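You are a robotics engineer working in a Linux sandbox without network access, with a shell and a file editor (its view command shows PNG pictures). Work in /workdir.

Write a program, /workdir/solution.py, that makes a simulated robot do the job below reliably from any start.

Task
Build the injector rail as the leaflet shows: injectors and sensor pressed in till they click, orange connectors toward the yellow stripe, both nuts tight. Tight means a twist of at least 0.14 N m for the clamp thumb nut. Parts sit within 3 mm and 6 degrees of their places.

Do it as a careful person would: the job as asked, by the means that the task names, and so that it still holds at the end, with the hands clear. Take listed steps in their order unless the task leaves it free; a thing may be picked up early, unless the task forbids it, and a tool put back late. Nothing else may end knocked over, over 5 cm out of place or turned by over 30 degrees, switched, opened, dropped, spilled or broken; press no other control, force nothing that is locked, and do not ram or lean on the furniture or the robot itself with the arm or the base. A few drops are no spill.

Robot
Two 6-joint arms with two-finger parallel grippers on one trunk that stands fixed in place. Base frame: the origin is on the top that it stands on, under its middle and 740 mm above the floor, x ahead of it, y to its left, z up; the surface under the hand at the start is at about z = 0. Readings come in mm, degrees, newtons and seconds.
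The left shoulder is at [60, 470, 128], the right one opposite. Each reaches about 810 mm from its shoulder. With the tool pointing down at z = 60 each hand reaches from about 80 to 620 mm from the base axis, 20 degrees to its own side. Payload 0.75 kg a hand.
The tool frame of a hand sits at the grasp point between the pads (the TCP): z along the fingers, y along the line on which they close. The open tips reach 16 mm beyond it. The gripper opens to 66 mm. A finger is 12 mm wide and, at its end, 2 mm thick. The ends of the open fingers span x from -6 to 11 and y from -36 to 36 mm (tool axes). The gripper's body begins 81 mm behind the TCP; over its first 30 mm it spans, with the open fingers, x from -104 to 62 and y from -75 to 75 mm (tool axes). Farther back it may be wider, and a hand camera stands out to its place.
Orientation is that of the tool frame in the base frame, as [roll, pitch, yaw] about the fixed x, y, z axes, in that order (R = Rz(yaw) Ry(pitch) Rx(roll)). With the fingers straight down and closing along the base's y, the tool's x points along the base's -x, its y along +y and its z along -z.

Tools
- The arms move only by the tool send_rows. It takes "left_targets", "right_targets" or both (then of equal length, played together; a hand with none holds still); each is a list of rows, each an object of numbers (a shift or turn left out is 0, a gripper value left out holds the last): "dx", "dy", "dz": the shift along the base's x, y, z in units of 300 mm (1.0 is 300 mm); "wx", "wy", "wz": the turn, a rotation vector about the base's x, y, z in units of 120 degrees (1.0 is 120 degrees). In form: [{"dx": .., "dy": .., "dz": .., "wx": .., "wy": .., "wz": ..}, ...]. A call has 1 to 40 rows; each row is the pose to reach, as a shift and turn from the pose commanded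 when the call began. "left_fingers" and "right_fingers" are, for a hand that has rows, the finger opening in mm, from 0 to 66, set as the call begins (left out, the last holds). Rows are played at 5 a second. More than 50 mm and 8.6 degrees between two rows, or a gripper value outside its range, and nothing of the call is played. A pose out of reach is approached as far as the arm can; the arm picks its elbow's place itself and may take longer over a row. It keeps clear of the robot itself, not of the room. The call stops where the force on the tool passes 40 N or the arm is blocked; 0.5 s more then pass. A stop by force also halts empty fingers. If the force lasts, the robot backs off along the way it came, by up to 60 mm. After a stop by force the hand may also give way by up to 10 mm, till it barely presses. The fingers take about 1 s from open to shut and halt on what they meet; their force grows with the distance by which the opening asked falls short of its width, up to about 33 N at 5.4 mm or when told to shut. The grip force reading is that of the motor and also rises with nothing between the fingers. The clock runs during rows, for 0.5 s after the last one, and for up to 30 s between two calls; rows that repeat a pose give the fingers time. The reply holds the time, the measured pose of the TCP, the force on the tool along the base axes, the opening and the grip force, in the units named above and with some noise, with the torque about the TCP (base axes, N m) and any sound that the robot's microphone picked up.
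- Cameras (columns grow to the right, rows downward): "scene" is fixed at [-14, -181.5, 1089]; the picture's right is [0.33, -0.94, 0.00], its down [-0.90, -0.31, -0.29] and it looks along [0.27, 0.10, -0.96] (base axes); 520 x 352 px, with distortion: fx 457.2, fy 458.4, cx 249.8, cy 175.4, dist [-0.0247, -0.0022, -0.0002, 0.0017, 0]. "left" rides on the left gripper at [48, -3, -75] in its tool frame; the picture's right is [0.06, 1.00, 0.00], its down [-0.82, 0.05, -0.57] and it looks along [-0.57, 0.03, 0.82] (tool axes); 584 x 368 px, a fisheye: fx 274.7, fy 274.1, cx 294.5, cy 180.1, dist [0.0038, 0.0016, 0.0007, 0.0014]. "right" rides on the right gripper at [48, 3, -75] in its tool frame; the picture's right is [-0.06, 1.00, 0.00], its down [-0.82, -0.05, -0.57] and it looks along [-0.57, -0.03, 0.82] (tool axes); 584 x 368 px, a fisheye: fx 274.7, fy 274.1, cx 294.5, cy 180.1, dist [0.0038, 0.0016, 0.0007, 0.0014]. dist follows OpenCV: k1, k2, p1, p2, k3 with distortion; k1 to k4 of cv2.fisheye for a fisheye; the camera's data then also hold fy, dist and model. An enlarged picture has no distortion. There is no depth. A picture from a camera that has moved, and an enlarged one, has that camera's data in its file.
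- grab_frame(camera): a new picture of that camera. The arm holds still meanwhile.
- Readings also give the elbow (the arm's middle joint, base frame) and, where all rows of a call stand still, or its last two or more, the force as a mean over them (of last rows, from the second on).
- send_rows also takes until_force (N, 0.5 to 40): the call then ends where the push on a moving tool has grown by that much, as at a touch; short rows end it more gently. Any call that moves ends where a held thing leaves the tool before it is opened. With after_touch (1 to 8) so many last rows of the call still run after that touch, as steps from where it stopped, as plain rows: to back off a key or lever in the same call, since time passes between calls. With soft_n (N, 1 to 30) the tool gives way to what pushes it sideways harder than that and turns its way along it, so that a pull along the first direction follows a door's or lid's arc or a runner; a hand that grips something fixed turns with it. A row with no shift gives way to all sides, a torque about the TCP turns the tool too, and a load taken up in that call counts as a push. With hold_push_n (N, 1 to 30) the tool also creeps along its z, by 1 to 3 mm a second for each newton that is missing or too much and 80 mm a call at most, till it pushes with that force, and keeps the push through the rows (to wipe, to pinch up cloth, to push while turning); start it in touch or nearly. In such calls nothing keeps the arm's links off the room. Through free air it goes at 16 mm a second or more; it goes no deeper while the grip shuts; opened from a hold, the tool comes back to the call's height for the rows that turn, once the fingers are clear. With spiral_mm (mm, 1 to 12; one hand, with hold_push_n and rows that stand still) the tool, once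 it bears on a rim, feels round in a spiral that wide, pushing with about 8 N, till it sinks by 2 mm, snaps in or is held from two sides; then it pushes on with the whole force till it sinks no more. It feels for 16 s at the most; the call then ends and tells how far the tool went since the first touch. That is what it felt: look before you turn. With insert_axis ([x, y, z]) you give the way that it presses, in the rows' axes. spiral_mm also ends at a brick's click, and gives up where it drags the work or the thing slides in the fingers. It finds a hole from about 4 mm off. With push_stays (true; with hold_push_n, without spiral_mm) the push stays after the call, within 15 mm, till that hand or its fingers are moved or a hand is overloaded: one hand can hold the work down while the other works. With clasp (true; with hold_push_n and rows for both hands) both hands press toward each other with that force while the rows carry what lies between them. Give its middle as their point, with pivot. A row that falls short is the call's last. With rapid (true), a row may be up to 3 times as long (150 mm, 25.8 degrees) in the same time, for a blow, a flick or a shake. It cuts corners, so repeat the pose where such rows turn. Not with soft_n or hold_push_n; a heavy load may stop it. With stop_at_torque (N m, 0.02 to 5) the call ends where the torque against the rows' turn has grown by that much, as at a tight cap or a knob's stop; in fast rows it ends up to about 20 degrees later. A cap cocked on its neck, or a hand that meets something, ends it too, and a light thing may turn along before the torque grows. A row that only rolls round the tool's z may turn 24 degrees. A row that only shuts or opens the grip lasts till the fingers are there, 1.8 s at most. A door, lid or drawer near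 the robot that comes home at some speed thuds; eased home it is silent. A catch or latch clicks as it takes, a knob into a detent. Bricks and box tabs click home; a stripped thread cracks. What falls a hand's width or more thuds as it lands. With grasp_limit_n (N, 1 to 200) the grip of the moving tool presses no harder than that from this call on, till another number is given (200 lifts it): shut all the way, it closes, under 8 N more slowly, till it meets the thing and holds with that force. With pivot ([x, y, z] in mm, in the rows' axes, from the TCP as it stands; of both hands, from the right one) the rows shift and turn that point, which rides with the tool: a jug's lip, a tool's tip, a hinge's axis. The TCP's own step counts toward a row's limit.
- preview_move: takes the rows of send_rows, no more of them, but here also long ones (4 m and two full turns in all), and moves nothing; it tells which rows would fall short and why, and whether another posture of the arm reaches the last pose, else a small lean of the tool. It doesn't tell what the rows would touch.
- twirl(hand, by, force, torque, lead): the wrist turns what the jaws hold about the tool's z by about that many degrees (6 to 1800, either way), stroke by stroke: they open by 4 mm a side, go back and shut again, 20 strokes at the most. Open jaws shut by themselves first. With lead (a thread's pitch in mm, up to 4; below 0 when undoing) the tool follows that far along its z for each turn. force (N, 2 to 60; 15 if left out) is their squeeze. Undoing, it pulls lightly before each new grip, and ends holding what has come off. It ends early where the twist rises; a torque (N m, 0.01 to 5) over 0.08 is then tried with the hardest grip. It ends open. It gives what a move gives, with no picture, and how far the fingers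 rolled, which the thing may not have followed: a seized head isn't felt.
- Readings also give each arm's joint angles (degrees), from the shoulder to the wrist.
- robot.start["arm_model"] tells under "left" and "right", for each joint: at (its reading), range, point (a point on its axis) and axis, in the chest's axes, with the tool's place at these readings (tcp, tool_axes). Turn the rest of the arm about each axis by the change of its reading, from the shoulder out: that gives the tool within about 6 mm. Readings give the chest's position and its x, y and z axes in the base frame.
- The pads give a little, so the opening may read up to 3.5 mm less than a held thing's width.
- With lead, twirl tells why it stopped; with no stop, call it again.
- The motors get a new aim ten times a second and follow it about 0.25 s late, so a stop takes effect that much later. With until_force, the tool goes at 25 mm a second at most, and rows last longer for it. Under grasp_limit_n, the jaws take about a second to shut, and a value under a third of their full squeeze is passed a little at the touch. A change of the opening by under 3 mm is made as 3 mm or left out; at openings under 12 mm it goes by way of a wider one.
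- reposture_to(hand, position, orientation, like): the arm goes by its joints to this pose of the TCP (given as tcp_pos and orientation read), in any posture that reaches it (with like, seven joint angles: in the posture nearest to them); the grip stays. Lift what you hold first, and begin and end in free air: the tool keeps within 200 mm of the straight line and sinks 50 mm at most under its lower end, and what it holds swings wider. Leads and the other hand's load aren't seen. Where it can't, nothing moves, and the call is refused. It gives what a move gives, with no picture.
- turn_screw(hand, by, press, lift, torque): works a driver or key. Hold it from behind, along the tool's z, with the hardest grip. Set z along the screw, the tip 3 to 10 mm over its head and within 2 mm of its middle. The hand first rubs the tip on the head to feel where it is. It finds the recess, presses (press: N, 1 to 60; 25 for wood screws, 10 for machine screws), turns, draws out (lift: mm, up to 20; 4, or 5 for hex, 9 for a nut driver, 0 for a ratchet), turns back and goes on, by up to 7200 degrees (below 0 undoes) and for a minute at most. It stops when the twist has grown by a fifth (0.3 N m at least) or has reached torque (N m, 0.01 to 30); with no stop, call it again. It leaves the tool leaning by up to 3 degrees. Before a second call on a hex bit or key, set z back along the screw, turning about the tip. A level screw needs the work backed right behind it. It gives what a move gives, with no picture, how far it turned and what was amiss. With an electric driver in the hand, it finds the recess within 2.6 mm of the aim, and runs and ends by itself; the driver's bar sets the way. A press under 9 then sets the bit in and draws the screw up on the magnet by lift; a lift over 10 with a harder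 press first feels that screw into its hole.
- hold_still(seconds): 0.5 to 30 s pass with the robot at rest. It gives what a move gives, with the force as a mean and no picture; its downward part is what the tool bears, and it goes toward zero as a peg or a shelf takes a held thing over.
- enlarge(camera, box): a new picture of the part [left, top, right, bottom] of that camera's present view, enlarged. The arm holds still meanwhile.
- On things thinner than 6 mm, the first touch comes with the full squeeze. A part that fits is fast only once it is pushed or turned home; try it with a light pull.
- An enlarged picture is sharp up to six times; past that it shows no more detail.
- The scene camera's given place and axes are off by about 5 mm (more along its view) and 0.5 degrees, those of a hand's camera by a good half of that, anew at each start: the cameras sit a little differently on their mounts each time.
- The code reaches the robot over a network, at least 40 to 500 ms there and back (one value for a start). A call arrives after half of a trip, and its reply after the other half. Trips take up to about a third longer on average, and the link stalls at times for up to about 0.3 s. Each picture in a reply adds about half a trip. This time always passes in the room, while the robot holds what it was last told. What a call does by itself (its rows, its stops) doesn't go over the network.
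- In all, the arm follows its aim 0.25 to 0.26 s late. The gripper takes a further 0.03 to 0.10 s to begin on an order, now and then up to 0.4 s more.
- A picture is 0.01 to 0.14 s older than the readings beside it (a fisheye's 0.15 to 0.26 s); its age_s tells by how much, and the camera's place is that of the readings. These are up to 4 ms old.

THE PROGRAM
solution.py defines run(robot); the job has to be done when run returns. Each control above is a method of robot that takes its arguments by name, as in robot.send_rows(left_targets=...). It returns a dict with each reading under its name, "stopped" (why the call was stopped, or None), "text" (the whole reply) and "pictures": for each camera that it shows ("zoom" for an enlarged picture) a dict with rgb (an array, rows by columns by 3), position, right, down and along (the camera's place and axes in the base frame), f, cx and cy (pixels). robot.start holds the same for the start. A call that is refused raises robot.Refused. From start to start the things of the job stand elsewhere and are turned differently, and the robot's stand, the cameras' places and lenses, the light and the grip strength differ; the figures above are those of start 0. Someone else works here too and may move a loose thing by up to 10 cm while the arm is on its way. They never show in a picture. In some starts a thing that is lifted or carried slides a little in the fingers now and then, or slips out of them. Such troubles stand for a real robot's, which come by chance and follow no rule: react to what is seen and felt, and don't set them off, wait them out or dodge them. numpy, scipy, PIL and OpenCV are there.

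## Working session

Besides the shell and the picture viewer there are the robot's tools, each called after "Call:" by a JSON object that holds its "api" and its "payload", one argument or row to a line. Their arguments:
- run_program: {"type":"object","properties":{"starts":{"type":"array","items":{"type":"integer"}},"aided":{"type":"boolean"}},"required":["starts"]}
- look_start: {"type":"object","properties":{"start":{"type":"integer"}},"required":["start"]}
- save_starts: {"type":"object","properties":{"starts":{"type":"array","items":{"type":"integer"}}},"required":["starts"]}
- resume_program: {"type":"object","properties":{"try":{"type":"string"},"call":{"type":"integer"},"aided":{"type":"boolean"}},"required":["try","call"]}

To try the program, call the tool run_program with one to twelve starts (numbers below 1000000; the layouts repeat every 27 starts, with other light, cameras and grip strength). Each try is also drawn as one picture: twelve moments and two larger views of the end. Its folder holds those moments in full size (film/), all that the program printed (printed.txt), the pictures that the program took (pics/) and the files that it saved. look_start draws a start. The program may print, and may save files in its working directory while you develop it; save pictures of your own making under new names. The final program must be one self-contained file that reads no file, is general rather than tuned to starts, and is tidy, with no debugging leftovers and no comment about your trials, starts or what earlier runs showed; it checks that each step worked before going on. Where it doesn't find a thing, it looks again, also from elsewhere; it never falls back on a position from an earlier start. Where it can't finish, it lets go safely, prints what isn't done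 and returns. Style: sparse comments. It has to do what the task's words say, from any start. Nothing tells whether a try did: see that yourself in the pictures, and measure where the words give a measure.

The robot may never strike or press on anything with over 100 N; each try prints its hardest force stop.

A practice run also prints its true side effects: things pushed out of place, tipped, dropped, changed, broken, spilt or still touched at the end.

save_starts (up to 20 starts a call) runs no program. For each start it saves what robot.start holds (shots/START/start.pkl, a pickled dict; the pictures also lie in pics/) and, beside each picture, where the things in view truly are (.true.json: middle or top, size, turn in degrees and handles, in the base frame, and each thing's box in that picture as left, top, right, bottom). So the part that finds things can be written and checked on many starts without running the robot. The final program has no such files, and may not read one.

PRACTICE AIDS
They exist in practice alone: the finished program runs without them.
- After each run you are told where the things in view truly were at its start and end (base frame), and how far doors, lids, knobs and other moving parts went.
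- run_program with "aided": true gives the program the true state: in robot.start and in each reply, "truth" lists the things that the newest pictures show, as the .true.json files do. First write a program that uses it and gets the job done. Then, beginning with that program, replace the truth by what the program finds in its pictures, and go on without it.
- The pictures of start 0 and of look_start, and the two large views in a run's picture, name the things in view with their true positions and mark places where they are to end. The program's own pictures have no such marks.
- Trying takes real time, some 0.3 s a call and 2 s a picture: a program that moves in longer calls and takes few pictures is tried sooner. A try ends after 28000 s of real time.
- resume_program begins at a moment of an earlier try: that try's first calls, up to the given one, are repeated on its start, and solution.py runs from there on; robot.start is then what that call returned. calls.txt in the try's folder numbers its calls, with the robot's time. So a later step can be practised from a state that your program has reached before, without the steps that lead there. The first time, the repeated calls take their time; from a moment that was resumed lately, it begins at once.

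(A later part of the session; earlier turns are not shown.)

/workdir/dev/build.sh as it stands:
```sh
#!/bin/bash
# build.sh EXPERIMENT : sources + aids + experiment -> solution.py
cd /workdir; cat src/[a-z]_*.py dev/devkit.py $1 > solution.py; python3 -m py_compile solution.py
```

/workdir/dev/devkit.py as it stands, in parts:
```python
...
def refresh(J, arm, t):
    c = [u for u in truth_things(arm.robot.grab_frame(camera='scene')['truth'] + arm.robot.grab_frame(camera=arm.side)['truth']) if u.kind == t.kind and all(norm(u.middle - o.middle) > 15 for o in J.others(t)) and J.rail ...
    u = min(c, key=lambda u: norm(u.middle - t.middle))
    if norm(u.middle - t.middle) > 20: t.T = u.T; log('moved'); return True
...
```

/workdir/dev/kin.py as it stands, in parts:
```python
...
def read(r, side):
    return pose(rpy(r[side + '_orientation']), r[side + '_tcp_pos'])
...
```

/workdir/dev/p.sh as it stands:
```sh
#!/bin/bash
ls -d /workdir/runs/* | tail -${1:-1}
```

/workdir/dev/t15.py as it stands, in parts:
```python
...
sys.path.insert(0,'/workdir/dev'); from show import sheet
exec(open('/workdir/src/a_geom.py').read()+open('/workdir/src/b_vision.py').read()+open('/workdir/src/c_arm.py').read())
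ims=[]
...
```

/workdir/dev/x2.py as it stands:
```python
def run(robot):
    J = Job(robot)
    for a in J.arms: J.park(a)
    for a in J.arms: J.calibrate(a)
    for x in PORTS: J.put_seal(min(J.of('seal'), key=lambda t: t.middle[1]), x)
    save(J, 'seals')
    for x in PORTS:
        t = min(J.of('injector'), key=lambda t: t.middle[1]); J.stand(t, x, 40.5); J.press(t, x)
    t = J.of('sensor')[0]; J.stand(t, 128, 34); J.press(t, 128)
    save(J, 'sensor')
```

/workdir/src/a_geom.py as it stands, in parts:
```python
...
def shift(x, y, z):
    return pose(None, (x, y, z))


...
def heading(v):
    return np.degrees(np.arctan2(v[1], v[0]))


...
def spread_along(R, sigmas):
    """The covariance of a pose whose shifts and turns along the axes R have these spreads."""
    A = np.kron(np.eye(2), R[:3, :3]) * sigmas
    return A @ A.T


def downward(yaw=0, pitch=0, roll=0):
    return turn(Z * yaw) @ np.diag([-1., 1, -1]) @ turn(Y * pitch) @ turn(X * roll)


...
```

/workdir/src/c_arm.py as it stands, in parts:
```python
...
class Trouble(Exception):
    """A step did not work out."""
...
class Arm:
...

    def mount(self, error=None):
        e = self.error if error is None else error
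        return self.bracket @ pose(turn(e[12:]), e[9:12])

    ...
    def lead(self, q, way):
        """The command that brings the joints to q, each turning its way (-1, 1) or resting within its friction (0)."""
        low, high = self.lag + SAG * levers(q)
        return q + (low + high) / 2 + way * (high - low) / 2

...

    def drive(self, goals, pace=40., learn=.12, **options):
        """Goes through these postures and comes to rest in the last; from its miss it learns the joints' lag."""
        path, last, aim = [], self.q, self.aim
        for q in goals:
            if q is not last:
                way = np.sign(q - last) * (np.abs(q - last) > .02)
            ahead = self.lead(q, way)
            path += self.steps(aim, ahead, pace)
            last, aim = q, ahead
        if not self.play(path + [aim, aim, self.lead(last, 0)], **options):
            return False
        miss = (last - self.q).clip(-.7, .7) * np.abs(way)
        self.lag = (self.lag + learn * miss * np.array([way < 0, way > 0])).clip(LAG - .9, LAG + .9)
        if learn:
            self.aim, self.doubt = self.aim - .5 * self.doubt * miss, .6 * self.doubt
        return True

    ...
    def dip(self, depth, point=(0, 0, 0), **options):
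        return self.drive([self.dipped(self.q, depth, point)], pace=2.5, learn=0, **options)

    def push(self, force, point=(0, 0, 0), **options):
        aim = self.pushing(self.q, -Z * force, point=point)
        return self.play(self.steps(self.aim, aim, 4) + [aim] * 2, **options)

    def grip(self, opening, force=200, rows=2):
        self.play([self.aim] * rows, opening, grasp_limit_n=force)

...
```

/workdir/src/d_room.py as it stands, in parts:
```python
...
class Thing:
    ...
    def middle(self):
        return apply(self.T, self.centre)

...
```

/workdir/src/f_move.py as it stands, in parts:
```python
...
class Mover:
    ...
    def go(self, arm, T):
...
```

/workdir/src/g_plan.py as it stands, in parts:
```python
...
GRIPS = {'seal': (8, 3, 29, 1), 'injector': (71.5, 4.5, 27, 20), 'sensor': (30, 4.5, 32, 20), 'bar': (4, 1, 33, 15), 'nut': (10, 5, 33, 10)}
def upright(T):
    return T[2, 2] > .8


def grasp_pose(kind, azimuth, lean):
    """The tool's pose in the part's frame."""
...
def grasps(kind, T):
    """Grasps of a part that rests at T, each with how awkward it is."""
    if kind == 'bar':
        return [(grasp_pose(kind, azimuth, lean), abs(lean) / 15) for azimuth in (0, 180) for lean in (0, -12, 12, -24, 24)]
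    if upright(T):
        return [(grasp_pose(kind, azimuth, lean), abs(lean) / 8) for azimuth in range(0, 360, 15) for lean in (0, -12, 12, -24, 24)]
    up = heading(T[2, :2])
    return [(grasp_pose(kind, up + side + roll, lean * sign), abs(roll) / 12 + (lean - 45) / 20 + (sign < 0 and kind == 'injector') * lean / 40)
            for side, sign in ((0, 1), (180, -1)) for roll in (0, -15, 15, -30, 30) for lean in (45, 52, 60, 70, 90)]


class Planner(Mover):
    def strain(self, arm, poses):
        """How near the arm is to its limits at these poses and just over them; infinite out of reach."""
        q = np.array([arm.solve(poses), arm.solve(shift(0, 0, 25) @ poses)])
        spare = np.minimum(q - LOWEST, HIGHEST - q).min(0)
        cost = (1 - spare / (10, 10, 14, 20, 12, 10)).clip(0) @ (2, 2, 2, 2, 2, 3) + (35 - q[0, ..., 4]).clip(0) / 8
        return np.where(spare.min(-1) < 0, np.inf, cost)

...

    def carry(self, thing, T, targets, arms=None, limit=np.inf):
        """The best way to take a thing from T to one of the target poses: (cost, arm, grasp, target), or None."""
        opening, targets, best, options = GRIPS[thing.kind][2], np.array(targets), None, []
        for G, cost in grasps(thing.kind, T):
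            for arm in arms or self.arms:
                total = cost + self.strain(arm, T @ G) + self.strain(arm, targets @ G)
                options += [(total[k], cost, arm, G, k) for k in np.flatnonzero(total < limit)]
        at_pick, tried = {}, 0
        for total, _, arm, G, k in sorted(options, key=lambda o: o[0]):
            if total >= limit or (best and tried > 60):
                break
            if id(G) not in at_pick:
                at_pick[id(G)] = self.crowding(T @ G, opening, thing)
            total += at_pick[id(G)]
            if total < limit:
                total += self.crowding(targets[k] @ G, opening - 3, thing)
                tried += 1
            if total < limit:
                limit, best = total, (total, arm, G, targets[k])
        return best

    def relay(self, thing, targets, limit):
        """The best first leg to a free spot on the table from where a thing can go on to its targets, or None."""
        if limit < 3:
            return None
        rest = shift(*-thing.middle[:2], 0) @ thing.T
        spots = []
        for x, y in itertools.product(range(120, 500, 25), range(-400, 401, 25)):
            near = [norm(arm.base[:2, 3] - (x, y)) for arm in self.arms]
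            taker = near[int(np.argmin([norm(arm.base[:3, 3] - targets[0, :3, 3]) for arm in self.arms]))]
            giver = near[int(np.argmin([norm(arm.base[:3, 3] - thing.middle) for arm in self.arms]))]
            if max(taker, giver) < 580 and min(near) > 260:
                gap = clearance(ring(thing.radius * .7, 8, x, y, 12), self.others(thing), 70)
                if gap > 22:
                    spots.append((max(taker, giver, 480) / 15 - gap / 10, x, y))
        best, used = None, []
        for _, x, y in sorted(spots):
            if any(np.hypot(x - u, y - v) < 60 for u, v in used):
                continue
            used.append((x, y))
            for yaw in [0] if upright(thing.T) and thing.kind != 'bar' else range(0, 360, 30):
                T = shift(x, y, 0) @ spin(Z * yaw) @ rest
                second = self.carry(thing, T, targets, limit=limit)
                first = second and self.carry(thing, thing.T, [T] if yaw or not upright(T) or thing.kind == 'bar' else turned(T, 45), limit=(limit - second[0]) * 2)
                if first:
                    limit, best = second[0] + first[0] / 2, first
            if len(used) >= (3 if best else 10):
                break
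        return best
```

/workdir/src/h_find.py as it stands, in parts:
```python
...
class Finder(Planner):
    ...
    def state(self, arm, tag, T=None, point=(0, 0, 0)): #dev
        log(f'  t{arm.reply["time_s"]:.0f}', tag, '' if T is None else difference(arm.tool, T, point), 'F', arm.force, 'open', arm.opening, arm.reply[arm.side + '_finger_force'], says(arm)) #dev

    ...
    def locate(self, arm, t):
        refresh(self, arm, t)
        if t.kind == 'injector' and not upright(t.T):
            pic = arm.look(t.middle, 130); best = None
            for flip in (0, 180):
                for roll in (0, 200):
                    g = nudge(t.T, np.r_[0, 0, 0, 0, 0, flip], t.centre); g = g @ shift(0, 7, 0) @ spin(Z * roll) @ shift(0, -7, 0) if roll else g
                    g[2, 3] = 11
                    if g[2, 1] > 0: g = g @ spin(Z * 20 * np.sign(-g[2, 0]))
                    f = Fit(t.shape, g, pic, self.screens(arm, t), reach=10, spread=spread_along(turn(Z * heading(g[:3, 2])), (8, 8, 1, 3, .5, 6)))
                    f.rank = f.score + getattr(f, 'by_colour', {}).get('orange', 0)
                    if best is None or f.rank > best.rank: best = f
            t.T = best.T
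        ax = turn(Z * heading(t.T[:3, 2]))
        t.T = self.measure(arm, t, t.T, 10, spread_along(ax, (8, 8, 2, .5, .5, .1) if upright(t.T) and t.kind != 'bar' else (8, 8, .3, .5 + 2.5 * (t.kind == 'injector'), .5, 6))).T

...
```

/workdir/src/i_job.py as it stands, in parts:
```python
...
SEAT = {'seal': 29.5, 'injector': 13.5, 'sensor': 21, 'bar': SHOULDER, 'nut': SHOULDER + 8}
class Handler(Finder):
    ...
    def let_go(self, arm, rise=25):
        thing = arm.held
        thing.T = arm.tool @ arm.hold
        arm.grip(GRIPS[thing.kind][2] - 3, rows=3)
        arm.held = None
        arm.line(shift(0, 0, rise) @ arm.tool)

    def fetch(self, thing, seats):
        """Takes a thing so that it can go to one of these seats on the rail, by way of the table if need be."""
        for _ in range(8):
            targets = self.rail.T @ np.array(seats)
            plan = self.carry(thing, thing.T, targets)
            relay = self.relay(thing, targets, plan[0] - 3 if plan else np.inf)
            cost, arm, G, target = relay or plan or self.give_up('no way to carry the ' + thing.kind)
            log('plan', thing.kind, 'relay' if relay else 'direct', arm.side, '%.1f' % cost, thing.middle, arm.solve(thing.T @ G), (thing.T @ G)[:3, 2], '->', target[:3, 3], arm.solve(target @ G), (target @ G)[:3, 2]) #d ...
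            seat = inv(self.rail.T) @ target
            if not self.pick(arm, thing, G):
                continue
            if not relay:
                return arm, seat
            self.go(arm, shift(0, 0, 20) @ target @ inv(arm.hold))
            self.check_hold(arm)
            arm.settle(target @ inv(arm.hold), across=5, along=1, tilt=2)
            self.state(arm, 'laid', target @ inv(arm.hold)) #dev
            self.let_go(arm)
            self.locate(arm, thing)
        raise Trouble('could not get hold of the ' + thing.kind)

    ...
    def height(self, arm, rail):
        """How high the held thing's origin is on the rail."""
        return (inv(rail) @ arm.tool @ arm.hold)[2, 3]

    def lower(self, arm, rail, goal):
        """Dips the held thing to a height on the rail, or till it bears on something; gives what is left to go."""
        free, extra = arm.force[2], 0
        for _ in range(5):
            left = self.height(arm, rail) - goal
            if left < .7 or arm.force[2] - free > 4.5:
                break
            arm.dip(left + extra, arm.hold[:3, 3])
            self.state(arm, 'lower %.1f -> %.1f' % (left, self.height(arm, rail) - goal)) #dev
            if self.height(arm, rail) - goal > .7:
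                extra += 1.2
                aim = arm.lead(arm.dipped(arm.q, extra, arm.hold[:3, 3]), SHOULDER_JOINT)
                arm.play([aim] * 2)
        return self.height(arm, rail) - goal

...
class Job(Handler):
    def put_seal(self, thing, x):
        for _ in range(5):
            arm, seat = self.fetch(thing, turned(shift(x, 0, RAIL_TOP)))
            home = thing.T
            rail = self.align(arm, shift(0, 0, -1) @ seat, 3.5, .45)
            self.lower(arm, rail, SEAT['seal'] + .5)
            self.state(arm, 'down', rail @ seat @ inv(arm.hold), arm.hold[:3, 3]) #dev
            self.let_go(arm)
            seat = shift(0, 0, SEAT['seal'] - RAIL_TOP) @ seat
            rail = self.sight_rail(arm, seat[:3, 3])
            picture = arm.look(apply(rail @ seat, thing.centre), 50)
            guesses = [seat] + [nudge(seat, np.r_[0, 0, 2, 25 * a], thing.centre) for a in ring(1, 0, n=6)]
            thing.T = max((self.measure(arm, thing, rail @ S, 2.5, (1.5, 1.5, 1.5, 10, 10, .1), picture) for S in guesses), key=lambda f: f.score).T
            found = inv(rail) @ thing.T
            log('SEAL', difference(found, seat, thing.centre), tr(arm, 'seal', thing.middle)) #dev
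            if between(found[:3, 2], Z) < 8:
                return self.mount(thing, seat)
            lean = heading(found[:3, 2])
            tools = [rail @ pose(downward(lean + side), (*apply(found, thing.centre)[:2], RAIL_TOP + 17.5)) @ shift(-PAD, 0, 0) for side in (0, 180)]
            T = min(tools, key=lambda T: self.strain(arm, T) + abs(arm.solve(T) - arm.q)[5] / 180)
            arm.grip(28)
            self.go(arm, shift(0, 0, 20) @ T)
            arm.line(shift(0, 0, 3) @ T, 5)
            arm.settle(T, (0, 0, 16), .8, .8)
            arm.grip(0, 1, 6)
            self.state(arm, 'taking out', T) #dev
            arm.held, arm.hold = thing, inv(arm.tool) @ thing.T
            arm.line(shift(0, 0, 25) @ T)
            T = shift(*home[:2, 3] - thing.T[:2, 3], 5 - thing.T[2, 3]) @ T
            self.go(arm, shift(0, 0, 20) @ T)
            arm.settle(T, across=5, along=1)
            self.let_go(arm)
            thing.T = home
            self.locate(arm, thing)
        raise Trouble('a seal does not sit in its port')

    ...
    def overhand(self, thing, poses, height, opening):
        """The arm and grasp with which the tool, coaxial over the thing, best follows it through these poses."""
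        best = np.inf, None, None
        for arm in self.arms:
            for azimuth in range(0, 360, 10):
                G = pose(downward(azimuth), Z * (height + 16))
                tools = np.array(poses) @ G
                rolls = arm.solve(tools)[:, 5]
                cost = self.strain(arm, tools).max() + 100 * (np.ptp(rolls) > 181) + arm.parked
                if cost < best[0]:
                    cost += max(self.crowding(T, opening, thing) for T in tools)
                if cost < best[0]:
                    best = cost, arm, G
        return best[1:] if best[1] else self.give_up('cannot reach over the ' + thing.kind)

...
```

Call:
{"api": "run_program", "payload": {
  "starts": [15],
  "aided": true
}}

```text
start 15: the program crashed; ended at 261 s after 160 calls; force stops 0; side effects: none; picture: runs/031_start15/film.png
truly, at the start (base frame, mm): injector rail body middle [280.0, -42.0, 45.0], turned -90.0 degrees; injector seal middle [89.0, 207.0, 6.0], turned 158.0 degrees; injector seal middle [400.0, 319.0, 6.0], turned 29.0 degrees; injector seal middle [194.0, 39.0, 6.0], turned 57.0 degrees; injector seal middle [379.0, 84.0, 6.0], turned -118.0 degrees; clamp bar middle [236.0, -240.0, 4.0], turned -5.0 degrees; gas injector middle [221.0, 241.0, 10.0], turned 170.0 degrees; gas injector middle [375.0, -25.0, 10.0], turned -164.0 degrees; gas injector middle [476.0, 249.0, 10.0], turned -163.0 degrees; gas injector middle [177.0, -76.0, 10.0], turned -24.0 degrees; clamp thumb nut middle [466.0, -371.0, 8.0], turned 101.0 degrees; clamp thumb nut middle [174.0, -148.0, 8.0], turned -41.0 degrees; pressure sensor middle [87.0, -228.0, 11.0], turned 112.0 degrees; injector block middle [315.0, 250.0, 16.0], turned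 -90.0 degrees; leaflet middle [529.0, -125.0, 133.0], turned -88.0 degrees; sensor block middle [360.0, -360.0, 10.0], turned -90.0 degrees
truly, at the end (base frame, mm): injector rail body middle [280.0, -42.0, 45.0], turned -90.0 degrees; injector seal middle [280.0, -50.0, 35.0], turned 133.0 degrees; injector seal middle [280.0, -90.0, 37.0], turned 19.0 degrees; injector seal middle [280.0, 30.0, 35.0], turned -88.0 degrees; injector seal middle [280.0, -10.0, 35.0], turned -91.0 degrees; clamp bar middle [236.0, -240.0, 4.0], turned -5.0 degrees; gas injector middle [221.0, 241.0, 10.0], turned 170.0 degrees; gas injector middle [375.0, -25.0, 10.0], turned -164.0 degrees; gas injector middle [476.0, 249.0, 10.0], turned -163.0 degrees; gas injector middle [177.0, -76.0, 10.0], turned -24.0 degrees; clamp thumb nut middle [466.0, -371.0, 8.0], turned 101.0 degrees; clamp thumb nut middle [174.0, -148.0, 8.0], turned -41.0 degrees; pressure sensor middle [87.0, -228.0, 11.0], turned 112.0 degrees; leaflet middle [529.0, -125.0, 133.0], turned -88.0 degrees; sensor block middle [360.0, -360.0, 10.0], turned -90.0 degrees; injector block middle [315.0, 250.0, 16.0], turned -90.0 degrees
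Traceback (most recent call last):
  File "solution.py", line 1144, in run
    for x in PORTS: J.put_seal(min(J.of('seal'), key=lambda t: t.middle[1]), x)
                    ~~~~~~~~~~^^^^^^^^^^^^^^^^^^^^^^^^^^^^^^^^^^^^^^^^^^^^^^^^^
  File "solution.py", line 1006, in put_seal
    self.go(arm, shift(0, 0, 20) @ T)
    ~~~~~~~^^^^^^^^^^^^^^^^^^^^^^^^^^
  File "solution.py", line 669, in go
    raise Trouble('out of reach')
<run_path>.Trouble: out of reach
```

```bash
cd /workdir; cat $(dev/p.sh)/out.txt | tail -n +17| grep -v " rail \| at \[\|gripped\|push.*[0-9] $" | cut -c1-135 | sed 's/open.*//' | head -150
```

```text
plan seal direct left 1.7 [194.   39.    5.5] [ -72.34   26.88   92.78    1.67   63.28 -130.16] [ 0.  0. -1.] -> [285.35  26.76  34.02]
  #13 seal 1.00 180 [ 5.38 -2.86  0.16 -0.06 -0.01  0.  ] lit green 1.0 green 1.0
  #14 hold 0.84 159 [-0.1   0.    0.18  0.   -0.01 -0.  ] lit green 0.6 green 1.0
  #15 hold 0.97 184 [-0.05 -0.    0.13  0.    0.03 -0.  ] lit green 1.0 green 1.0
  t97 align [-0.19 -0.85 10.23  0.33  0.1   0.03] F [ 0.5  0.7 -1.2] 
  t115 align [-0.24 -0.22  0.37  0.35  0.05 -0.01] F [ 1.4 -3.2  0.1] 
  t118 lower 6.9 -> 2.4  F [ 1.5 -2.   0.4] 
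  t120 lower 1.5 -> 1.3  F [ 1.6 -2.8  0.9] 
  t122 lower 1.1 -> 0.1  F [-1.8  4.  -0.4] 
  t122 down [-0.86 -0.24 -3.93  0.69  0.08  0.1 ] F [-1.8  4.  -0.4] 
SEAL [ 0.02 -0.07  0.1   0.51  1.2  -0.09] ([280.0, 30.0, 35.0], -88.0, 0)
plan seal direct left 1.7 [379.   84.    5.5] [-50.75  36.15  76.36   1.66  70.4   66.43] [ 0.  0. -1.] -> [285.03 -13.11  34.02] [-65.
  #19 seal 1.00 178 [ 5.9  -4.08  0.63  0.28  0.    0.  ] lit green 1.0 green 1.0
  #20 hold 0.80 147 [-0.64 -0.    0.36 -0.   -0.01  0.  ] lit green 0.6 green 0.9
  #21 hold 0.97 177 [ 0.   -0.    0.07  0.    0.01 -0.  ] lit green 1.0 green 1.0
  t149 align [-0.9   1.79  7.86  0.49  0.39 -0.12] F [ 0.  -0.4 -1.2] 
  t152 align [-0.21 -0.03 -0.61  0.17 -0.2  -0.06] F [ 4.2 -7.9  2.1] 
  t155 lower 5.9 -> 0.7  F [ 1.6 -3.3 -0.1] 
  t155 down [-0.47  0.48 -3.31  0.53 -0.06 -0.06] F [ 1.6 -3.3 -0.1] 
SEAL [-0.07 -0.46  0.28 -0.19  0.49 -0.  ] ([280.0, -10.0, 35.0], -91.0, 0)
plan seal direct left 2.2 [ 89.  207.    5.5] [-84.22  -2.15 136.5    1.67  48.57 116.95] [ 0.  0. -1.] -> [284.59 -53.25  34.02] [-66.
  #25 seal 1.00 183 [ 7.69 -1.77  0.27 -0.   -0.17 -0.  ] lit green 1.0 green 1.0
  #26 hold 0.84 158 [-0.23 -0.    0.13 -0.   -0.01  0.  ] lit green 0.7 green 0.9
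  #27 hold 0.96 179 [-0.08 -0.    0.07 -0.    0.01  0.  ] lit green 1.0 green 0.9
  t182 align [-1.63  1.53 12.21 -0.01  0.12  0.04] F [-4.1  9.5 -2.9] 
  t197 align [-0.38 -0.19  0.74 -0.14 -0.16 -0.05] F [ 1.1 -2.8 -0.6] 
  t201 lower 7.2 -> 3.4  F [ 3.  -6.5  1.8] 
  t203 lower 2.0 -> 4.1  F [-2.6  5.9 -1.9] 
  t206 lower 2.9 -> -1.8  F [ 0.7 -1.3 -0.2] 
  t206 down [-1.05 -0.21 -5.82  0.6   0.21  0.01] F [ 0.7 -1.3 -0.2] 
SEAL [ 0.47 -0.31 -0.49  0.67 -0.31  0.  ] ([280.0, -50.0, 35.0], 133.0, 0)
plan seal direct left 3.2 [400.  319.    5.5] [ -17.76   11.08  119.44  -12.99   46.94 -112.54] [ 0.05 -0.2  -0.98] -> [284.51 -93.23  
  #31 seal 1.00 187 [ 8.83 -4.58  1.25 -0.06 -0.   -0.  ] lit green 1.0 green 1.0
  #32 hold 0.85 175 [ 0.73  0.   -0.4   0.   -0.01 -0.  ] lit green 0.7 green 0.9
  #33 hold 0.99 204 [ 0.14  0.   -0.32  0.    0.02 -0.  ] lit green 1.0 green 1.0
  t241 align [ 0.53  0.78 10.9   0.18  0.18  0.1 ] F [-0.3  0.5 -0.8] 
  t247 align [-0.1  -0.23  0.17  0.4  -0.   -0.14] F [ 0.8 -0.6 -0.5] 
  t250 lower 6.7 -> 4.5  F [-4.5  8.7 -2.4] 
  t252 lower 3.1 -> 2.0  F [-3.7  8.6 -1.4] 
  t255 lower 2.4 -> 1.5  F [-3.7  9.4 -2.4] 
  t256 down [-0.74 -0.01 -2.52  0.79  0.66 -0.08] F [ 0.3 -2.   4.2] 
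SEAL [ -0.97  -0.38   0.59  -8.93 -20.48   0.05] ([280.0, -90.0, 37.0], 19.0, 22)
```

```bash
cd /workdir; python3 - <<'E'
s=open('src/i_job.py').read()
a=s.index("            lean = heading(found[:3, 2])"); b=s.index("        raise Trouble('a seal does not sit")
s=s[:a]+s[b:]
s=s.replace("            home = thing.T\n","")
s=s.replace("self.lower(arm, rail, SEAT['seal'] + .5)","self.lower(arm, rail, SEAT['seal'])")
a=s.index("    def lower(self"); b=s.index("    def mount(self")
s=s[:a]+'''    def lower(self, arm, rail, goal, force=3):
        """Dips the held thing to a height on the rail, or till it bears on something; gives what is left to go."""
        tip = arm.hold[:3, 3]
        arm.dip(self.height(arm, rail) - goal, tip)
        for more in (0, 1, 2):
            left = self.height(arm, rail) - goal
            self.state(arm, 'lower %.1f' % left) #dev
            if left < 1 or (more and arm.force[2] > force):
                break
            arm.dip(left + 1 + more, tip, relax=False)
        return self.height(arm, rail) - goal

'''+s[b:]
s=s.replace("""        thing.T = arm.tool @ arm.hold
        arm.grip(GRIPS""","""        thing.T = arm.tool @ arm.hold
        arm.push(0)
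        arm.grip(GRIPS""")
s=s.replace("self.carry(thing, thing.T, targets)","self.carry(thing, thing.T, targets, fine=True)")
open('src/i_job.py','w').write(s)
s=open('src/c_arm.py').read()
s=s.replace("pace=40., learn=.12, **options","pace=40., learn=.12, relax=True, **options").replace("path + [aim, aim, self.lead(last, 0)]","path + [aim, aim] + [self.lead(last, 0)] * relax")
open('src/c_arm.py','w').write(s)
s=open('src/g_plan.py').read()
s=s.replace('''    def strain(self, arm, poses):
        """How near the arm is to its limits at these poses and just over them; infinite out of reach."""''','''    def strain(self, arm, poses, fine=False):
        """How near the arm is to its limits at these poses and just over them; for fine work a bent elbow is steadier."""''')
s=s.replace("(35 - q[0, ..., 4]).clip(0) / 8","(35 - q[0, ..., 4]).clip(0) / 8 + fine * (68 - q[0, ..., 2]).clip(0) / 4")
s=s.replace("def carry(self, thing, T, targets, arms=None, limit=np.inf):","def carry(self, thing, T, targets, limit=np.inf, fine=False):").replace("for arm in arms or self.arms:","for arm in self.arms:").replace("self.strain(arm, targets @ G)","self.strain(arm, targets @ G, fine)")
s=s.replace("second = self.carry(thing, T, targets, limit=limit)","second = self.carry(thing, T, targets, limit, fine=True)")
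s=s.replace("rest = shift(*-thing.middle[:2], 0) @ thing.T","rest = np.eye(4) if upright(thing.T) else shift(*-thing.middle[:2], 0) @ thing.T")
s=s.replace("if limit < 3:","if limit < 2.5:")
s=s.replace('''        return [(grasp_pose(kind, azimuth, lean), abs(lean) / 8) for azimuth in range(0, 360, 15) for lean in (0, -12, 12, -24, 24)]''','''        level = [azimuth for azimuth in range(0, 360, 15) if abs(T[2, :3] @ downward(azimuth)[:, 1]) < .1]
        return [(grasp_pose(kind, azimuth, lean), abs(lean) / 8) for azimuth in level for lean in (0, -12, 12, -24, 24)]''')
open('src/g_plan.py','w').write(s)
s=open('src/i_job.py').read()
s=s.replace("cost = self.strain(arm, tools).max()","cost = self.strain(arm, tools, True).max()")
open('src/i_job.py','w').write(s)
s=open('src/h_find.py').read()
s=s.replace("(8, 8, 2, .5, .5, .1)","(8, 8, 2, .5, .5, .1) if t.T[2, 2] > .99 else (3, 3, 1, 5, 5, .1)").replace("        refresh(self, arm, t)\n","        if t.T[2, 3] < 25: refresh(self, arm, t)\n")
s=s.replace("spread_along(ax, (8, 8, 2, .5, .5, .1) if t.T[2, 2] > .99 else (3, 3, 1, 5, 5, .1) if","spread_along(ax, ((8, 8, 2, .5, .5, .1) if t.T[2, 2] > .99 else (3, 3, 1, 5, 5, .1)) if")
open('src/h_find.py','w').write(s)
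E
dev/build.sh dev/x2.py
```

```text
(no output)
```

Call:
{"api": "run_program", "payload": {
  "starts": [15],
  "aided": true
}}

```text
start 15: the program ran to its end; ended at 803 s after 471 calls; force stops 0; side effects: none; picture: runs/032_start15/film.png
truly, at the start (base frame, mm): injector rail body middle [280.0, -42.0, 45.0], turned -90.0 degrees; injector seal middle [89.0, 207.0, 6.0], turned 158.0 degrees; injector seal middle [400.0, 319.0, 6.0], turned 29.0 degrees; injector seal middle [194.0, 39.0, 6.0], turned 57.0 degrees; injector seal middle [379.0, 84.0, 6.0], turned -118.0 degrees; clamp bar middle [236.0, -240.0, 4.0], turned -5.0 degrees; gas injector middle [221.0, 241.0, 10.0], turned 170.0 degrees; gas injector middle [375.0, -25.0, 10.0], turned -164.0 degrees; gas injector middle [476.0, 249.0, 10.0], turned -163.0 degrees; gas injector middle [177.0, -76.0, 10.0], turned -24.0 degrees; clamp thumb nut middle [466.0, -371.0, 8.0], turned 101.0 degrees; clamp thumb nut middle [174.0, -148.0, 8.0], turned -41.0 degrees; pressure sensor middle [87.0, -228.0, 11.0], turned 112.0 degrees; injector block middle [315.0, 250.0, 16.0], turned -90.0 degrees; leaflet middle [529.0, -125.0, 133.0], turned -88.0 degrees; sensor block middle [360.0, -360.0, 10.0], turned -90.0 degrees
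truly, at the end (base frame, mm): injector rail body middle [280.0, -42.0, 45.0], turned -90.0 degrees; injector seal middle [280.0, 30.0, 35.0], turned -90.0 degrees; clamp bar middle [236.0, -240.0, 4.0], turned -5.0 degrees; gas injector middle [286.0, -46.0, 54.0], turned 127.0 degrees; gas injector middle [282.0, -17.0, 53.0], turned 12.0 degrees; gas injector middle [273.0, -90.0, 53.0], turned -89.0 degrees; gas injector middle [273.0, 30.0, 53.0], turned -89.0 degrees; clamp thumb nut middle [466.0, -371.0, 8.0], turned 101.0 degrees; clamp thumb nut middle [174.0, -148.0, 8.0], turned -41.0 degrees; pressure sensor middle [280.0, -158.0, 43.0], turned -89.0 degrees; sensor block middle [360.0, -360.0, 10.0], turned -90.0 degrees; leaflet middle [529.0, -125.0, 133.0], turned -88.0 degrees; injector block middle [315.0, 250.0, 16.0], turned -90.0 degrees
```

```bash
cd /workdir; cat $(dev/p.sh)/out.txt | tail -n +17| grep -v " rail \| at \[\|gripped\|push.*[0-9] $\|align\| hold\| seal 1" | cut -c1-135 | sed 's/open.*//' | head -130
```

```text
plan seal direct left 1.7 [194.   39.    5.5] [ -72.39   26.89   92.84    1.68   63.16 -130.16] [ 0.  0. -1.] -> [285.54  27.12  34.02]
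  t108 lower 0.5  F [ 0.3 -0.5 -0.8] 
  t108 down [-0.78  0.29 -3.99  0.19 -0.07  0.03] F [ 0.3 -0.5 -0.8] 
SEAL [-0.59 -0.12 -0.28  0.12  0.77  0.  ] ([280.0, 30.0, 35.0], -90.0, 0)
plan seal direct left 2.9 [379.   84.    5.5] [-50.66  36.42  75.94   1.64  70.55  36.54] [ 0.  0. -1.] -> [285.53 -13.01  34.02] [-65.
  t153 lower 2.1  F [0.3 0.7 0.2] 
  t155 lower 1.7  F [-1.9  3.5  6. ] 
  t155 down [-0.07  1.43 -2.83  0.99 -0.18  0.17] F [-1.9  3.5  6. ] 
SEAL [-1.04  0.2   0.07  0.42 -0.87  0.  ] ([280.0, -9.0, 35.0], 113.0, 0)
plan seal direct left 3.8 [ 89.  207.    5.5] [-93.46  -4.33 140.32  18.88  44.36  95.06] [ 0.19 -0.08 -0.98] -> [285.65 -53.    34.02]
  t191 lower 0.5  F [-3.5  6.4 -1.4] 
  t191 down [-0.4   0.03 -3.98  0.63  0.26  0.01] F [-3.5  6.4 -1.4] 
SEAL [-0.34 -0.02 -0.66  0.44 -0.08 -0.  ] ([280.0, -50.0, 35.0], 134.0, 0)
plan seal direct left 4.8 [400.  319.    5.5] [ -34.84   22.56  103.67   22.82   71.96 -134.89] [ 0.01  0.41 -0.91] -> [285.31 -93.17  
  t246 lower 1.7  F [-0.3 -2.2  0. ] 
  t248 lower 1.9  F [-2.6  7.5  6.1] 
  t248 down [ 0.86 -0.15 -2.63  0.06 -0.69  0.23] F [-2.6  7.5  6.1] 
SEAL [  0.55   0.17   2.08   3.53 -15.49   0.01] ([280.0, -90.0, 37.0], -144.0, 16)
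plan seal direct right 5.6 [285.27 -92.77  36.67] [ 60.64  24.21  90.72  -2.35  68.42 136.67] [ 0.01 -0.07 -1.  ] -> [285.07 -92.52  34
  #37 seal 0.98 135 [-0.65  0.28  0.93  2.98 -0.48 -0.  ] lit green 0.9 green 1.0
  t293 lower 1.2  F [-0.7 -1.5 -0.8] 
  t295 lower 1.1  F [-5.8 -8.2  3.7] 
  t295 down [ 0.05 -1.01 -3.4  -0.62  0.45  0.09] F [-5.8 -8.2  3.7] 
SEAL [ 0.77  0.07  1.19 -5.48  1.32  0.24] ([281.0, -90.0, 35.0], -22.0, 0)
SAVED seals 266.0 299.6
plan injector direct right 2.1 [177.02 -76.01  11.  ] [  90.1     7.44  142.49 -108.12   28.11  118.1 ] [ 0.45  0.57 -0.68] -> [285.16 
  #43 injector 0.85 183 [ 0.08  0.53 -0.01  0.05 -0.12 -0.02] orange 0.9 black 0.7 brass 1.0
  replan [ 5.79 -0.21 -2.27 -0.4  -1.04 -0.08]
plan injector direct right 2.3 [182.81 -76.22   8.73] [ 76.67   7.41 126.89  -7.73  26.29  16.8 ] [ 0.14  0.31 -0.94] -> [285.16  27.21
  #44 injector 0.92 181 [ 0.14  0.14 -0.08 -0.18 -0.22  0.02] orange 0.9 black 0.9 brass 0.9
  t338 lower -1.1  F [-1.   1.6 -2.1] 
  t338 dipped [ 0.72 -0.93 -7.13 -0.07  0.08 -0.14] F [-1.   1.6 -2.1] 
  t340 down [  1.03  -0.58 -23.69   0.18  -0.15  -0.08] F [ 0.2 -0.4 -1.9] 
STOOD ([283.0, 37.0, 55.0], 158.0, 0)
  #50 injector 0.71 164 [ 0.57  0.01 -0.58 -0.12 -0.37 -7.65] orange 0.4 black 0.7 brass 1.0
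   stands [-59.74   0.46  14.43] [-0.   -0.01  1.  ] 67.26254312855798
  t370 turned -113 [ -0.14   0.05   0.33   0.25   0.32 113.19] F [ 1.1 -1.7  0.1] 
  #51 injector 0.67 89 [-0.15  0.51  0.03 -0.26  0.11  1.33] orange 0.9 black 0.5 brass 0.7
   truth ([273.0, 30.0, 55.0], -89.0, 1)
  t377 push 30 [-0.1   0.1  -1.38 -0.1  -0.11 -0.09] F [ 2.2 -4.  28. ] 
  t380 eased [-0.31 -0.2  -1.6   0.   -0.1  -0.1 ] F [ 1.1 -2.4  0.2] 
  #53 injector 0.77 170 [-0.1  -0.73 -1.7  -0.08 -0.19  0.44] orange 0.7 black 0.7 brass 1.0
PRESSED  snap [-59.22   0.06  11.81] [-0. -0.  1.] -179.56226228458857 ([273.0, 30.0, 53.0], -89.0, 0) ([280.0, -42.0, 45.0], -90.0, 0)
plan injector direct left 2.9 [374.98 -25.01  11.  ] [-45.64  32.88  92.47 -50.5   39.29  60.41] [-0.03 -0.65 -0.76] -> [284.97 -12.7  
moved
  #54 injector 0.55 45 [-0.1   0.34 -0.03  0.1  -0.12  0.52] orange 1.0 black 0.5 brass 0.0
  replan [  10.27   73.39   -1.89 -154.77  -78.22  -30.88]
plan injector relay right 5.2 [385.24  48.39   9.1 ] [ 57.26  48.86  54.22  -5.31  62.95 -68.9 ] [ 0.2   0.16 -0.97] -> [126.66  35.1  
  #55 injector 0.65 83 [-0.09 -0.07 -0.03  0.05 -0.26 -0.11] orange 0.0 black 0.9 brass 0.9
  replan [ 11.08  -9.95   6.65 134.67 102.55 -61.18]
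plan injector relay left 2.2 [396.32  38.44  15.76] [-51.46  39.21  70.73   1.63  72.73   0.64] [ 0. -0. -1.] -> [117.93  28.45  10.49]
  #56 injector 0.80 173 [ 0.29  0.22 -0.06  0.36 -0.3   0.05] orange 0.0 black 0.9 brass 0.9
  replan [   7.46    2.35  -12.28   96.55 -128.77    0.24]
plan injector relay left 2.5 [403.78  40.79   3.48] [-51.4   39.91  69.5    1.63  73.46   1.04] [ 0. -0. -1.] -> [123.69  32.76  10.06]
  #57 injector 0.80 173 [-0.49  0.56 -0.19  0.27 -0.05 -0.04] orange 0.0 black 0.9 brass 0.9
  t457 laid [-0.49 -0.16 -0.81  0.    0.03 -0.04] F [ 0.5 -0.2 -2. ] 
  #60 injector 0.78 167 [ 0.1   0.03 -0.13 -0.09  0.03 -0.06] orange 0.0 black 0.9 brass 0.9
plan injector direct right 0.0 [144.77  -0.56   2.47] [  59.91   23.51  113.47   66.38   44.95 -116.96] [-0.42  0.57 -0.71] -> [284.97 
  #61 injector 0.72 149 [ 0.01 -0.08 -0.04 -0.19  0.09  0.05] orange 0.0 black 0.8 brass 1.0
  t506 lower 1.2  F [-0.3  1.6 -0.8] 
  t508 lower 0.2  F [-0.4  0.3  3.1] 
  t508 dipped [ 0.34  0.72 -5.8  -0.07  0.11 -0.08] F [-0.4  0.3  3.1] 
  t510 down [  1.21   0.03 -22.06   0.08  -0.06  -0.1 ] F [-0.5  0.6 -1.2] 
STOOD ([279.0, -3.0, 55.0], -167.0, 0)
  #67 injector 0.65 145 [ 0.33  0.09 -1.04  0.11 -0.66  0.48] orange 0.0 black 0.6 brass 1.0
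   stands [-20.25   0.96  13.95] [ 0.   -0.01  1.  ] 0.49332360954502386
  t539 turned -180 [  1.3    0.6   -0.03   1.2    0.4  178.97] F [3.1 6.8 1.1] 
  #68 injector 0.69 79 [-0.13 -0.27 -0.29 -0.1   0.5   0.02] black 0.8 brass 0.5
   truth ([282.0, -17.0, 55.0], 12.0, 2)
  t545 push 24 [-1.1  -0.68 -1.51  0.31  0.25  0.1 ] F [ 1.3  4.8 22.1] 
  t548 eased [-1.3  -0.58 -1.51  0.37  0.17  0.1 ] F [1.4 4.7 0.4] 
  #70 injector 0.72 156 [-0.23 -0.46 -1.27 -0.26  0.49 -1.36] orange 0.0 black 0.8 brass 0.9
PRESSED  snap [-19.29  -0.7   12.23] [-0.    0.01  1.  ] 178.64185256363115 ([282.0, -17.0, 53.0], 12.0, 0) ([280.0, -42.0, 45.0], -90.
plan injector direct left 0.8 [220.98 241.    11.  ] [-26.94  -5.71 147.65 -46.94  42.26 110.84] [-0.09 -0.49 -0.87] -> [284.37 -52.62 
  #71 injector 0.87 159 [-0.05 -0.02  0.   -0.09  0.06  0.08] orange 0.9 black 0.9 brass 0.8
  t593 lower -1.0  F [ 1.4 -4.4 -2.5] 
  t593 dipped [-0.15  0.72 -7.02  0.73  0.28 -0.04] F [ 1.4 -4.4 -2.5] 
  t596 down [  1.07  -1.38 -14.83  -0.46  -0.66  -0.44] F [-0.2  2.1  3.8] 
STOOD ([283.0, -48.0, 64.0], 128.0, 7)
  #78 injector 0.13 27 [-1.41 -3.32  1.95 -0.78 -0.16 -3.64] orange 0.1 black 0.2 brass 0.0
   stands [24.22 -1.52 17.03] [-0.01 -0.    1.  ] 41.32605479652052
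  t628 turned -139 [  0.87  -0.51  -0.07  -0.36  -0.76 137.94] F [2.8 7.2 4.2] 
  #79 injector 0.30 40 [ 0.54  1.79  0.56  0.46 -0.67  3.59] orange 0.1 black 0.5 brass 0.2
   truth ([286.0, -46.0, 55.0], 127.0, 1)
  t634 push 24 [-0.9  -0.08 -1.2  -0.   -0.1  -0.6 ] F [ 4.2  7.6 22.6] 
  t636 eased [-1.    0.02 -1.1  -0.   -0.2  -0.6 ] F [-1.3 -3.5  1.2] 
  #81 injector 0.56 122 [ 0.19 -0.03 -0.1   0.62  0.55 -0.39] orange 0.3 black 0.6 brass 0.8
PRESSED  snap [19.49 -0.3  13.39] [0.01 0.01 1.  ] 179.5997910644965 ([286.0, -46.0, 54.0], 127.0, 0) ([280.0, -42.0, 45.0], -90.0, 0)
plan injector direct left 0.0 [475.98 248.99  11.  ] [ -7.32  22.38 114.67 -65.65  47.1  116.32] [ 0.21 -0.68 -0.71] -> [284.49 -92.6  
  #82 injector 0.93 181 [-0.05  0.15 -0.03 -0.05 -0.04  0.01] orange 0.9 black 0.9 brass 1.0
  t682 lower 1.4  F [ 0.6 -4.1  1. ] 
  t684 lower -1.9  F [-0.6  1.9  0.9] 
  t684 dipped [-0.09 -0.05 -7.87  0.2   0.09  0.08] F [-0.6  1.9  0.9] 
  t686 down [ -0.44  -0.67 -22.77  -0.2    0.04   0.05] F [-0.4 -4.5 -1. ] 
STOOD ([285.0, -85.0, 55.0], 133.0, 0)
  #88 injector 0.81 170 [ 0.24 -0.07 -1.44 -0.25 -0.59 -2.2 ] orange 0.7 black 0.8 brass 1.0
   stands [60.26  0.62 13.57] [-0.   -0.01  1.  ] 42.79730949223829
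  t722 turned -137 [ -0.39   0.51   0.77   1.05  -0.38 137.43] F [ 0.2 -0.2  0.2] 
  #89 injector 0.66 90 [-0.67  0.71  0.34  0.35 -0.17  1.19] orange 0.9 black 0.6 brass 0.4
   truth ([274.0, -90.0, 55.0], -89.0, 1)
  t728 push 30 [-0.29  0.31 -2.1  -0.1  -0.2  -0.1 ] F [ 1.1  3.5 25.7] 
  t731 eased [-0.79  0.82 -2.   -0.1  -0.3  -0.  ] F [2.3 5.7 1.1] 
  #91 injector 0.78 167 [ 0.24  0.68 -1.65  0.12 -0.15  1.06] orange 0.8 black 0.7 brass 1.0
PRESSED  snap [59.13  0.33 11.86] [ 0. -0.  1.] -178.9438709070041 ([273.0, -90.0, 53.0], -89.0, 0) ([280.0, -42.0, 45.0], -90.0, 0)
plan sensor direct right 0.3 [  87.  -228.    10.4] [ 94.4   20.67 114.8  -11.02  81.42 -12.66] [ 0.23 -0.57 -0.79] -> [ 283.66 -160.26
  #92 sensor 0.74 184 [ 3.02 -0.71 -0.18 -0.03 -0.03  0.09] black 0.9 blue 0.8 brass 0.5
  t771 lower 1.7  F [ 1.7  2.3 -0.6] 
  t773 lower -0.5  F [-1.9 -2.6  1.3] 
  t773 dipped [-0.67  0.27 -6.48 -0.58  0.26  0.04] F [-1.9 -2.6  1.3] 
  t774 down [ 0.06  0.71 -8.88  0.02 -0.06  0.15] F [-0.5 -0.5 -1.1] 
STOOD ([280.0, -158.0, 44.0], -89.0, 0)
  #99 sensor 0.85 216 [-0.41 -0.9   0.63  0.62 -0.12  0.  ] black 0.7 blue 1.0 brass 0.6
   stands [128.53   0.02  23.14] [ 0.01 -0.    1.  ] 179.95805933412402
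  t797 push 24 [ 0.01  0.21 -1.   -0.2  -0.3  -0.  ] F [ 2.5  4.6 18.8] 
  t799 eased [-0.09  0.21 -0.9  -0.2  -0.3  -0.  ] F [ 1.   3.1 -0.2] 
  #101 sensor 0.86 219 [-0.24 -0.63  0.94  0.67  0.03  0.  ] black 0.8 blue 1.0 brass 0.6
PRESSED  snap [128.27  -0.25  21.96] [0.01 0.   1.  ] 179.99877351892448 ([280.0, -158.0, 43.0], -89.0, 0) ([280.0, -42.0, 45.0], -90.0
SAVED sensor 701.3 802.3
```

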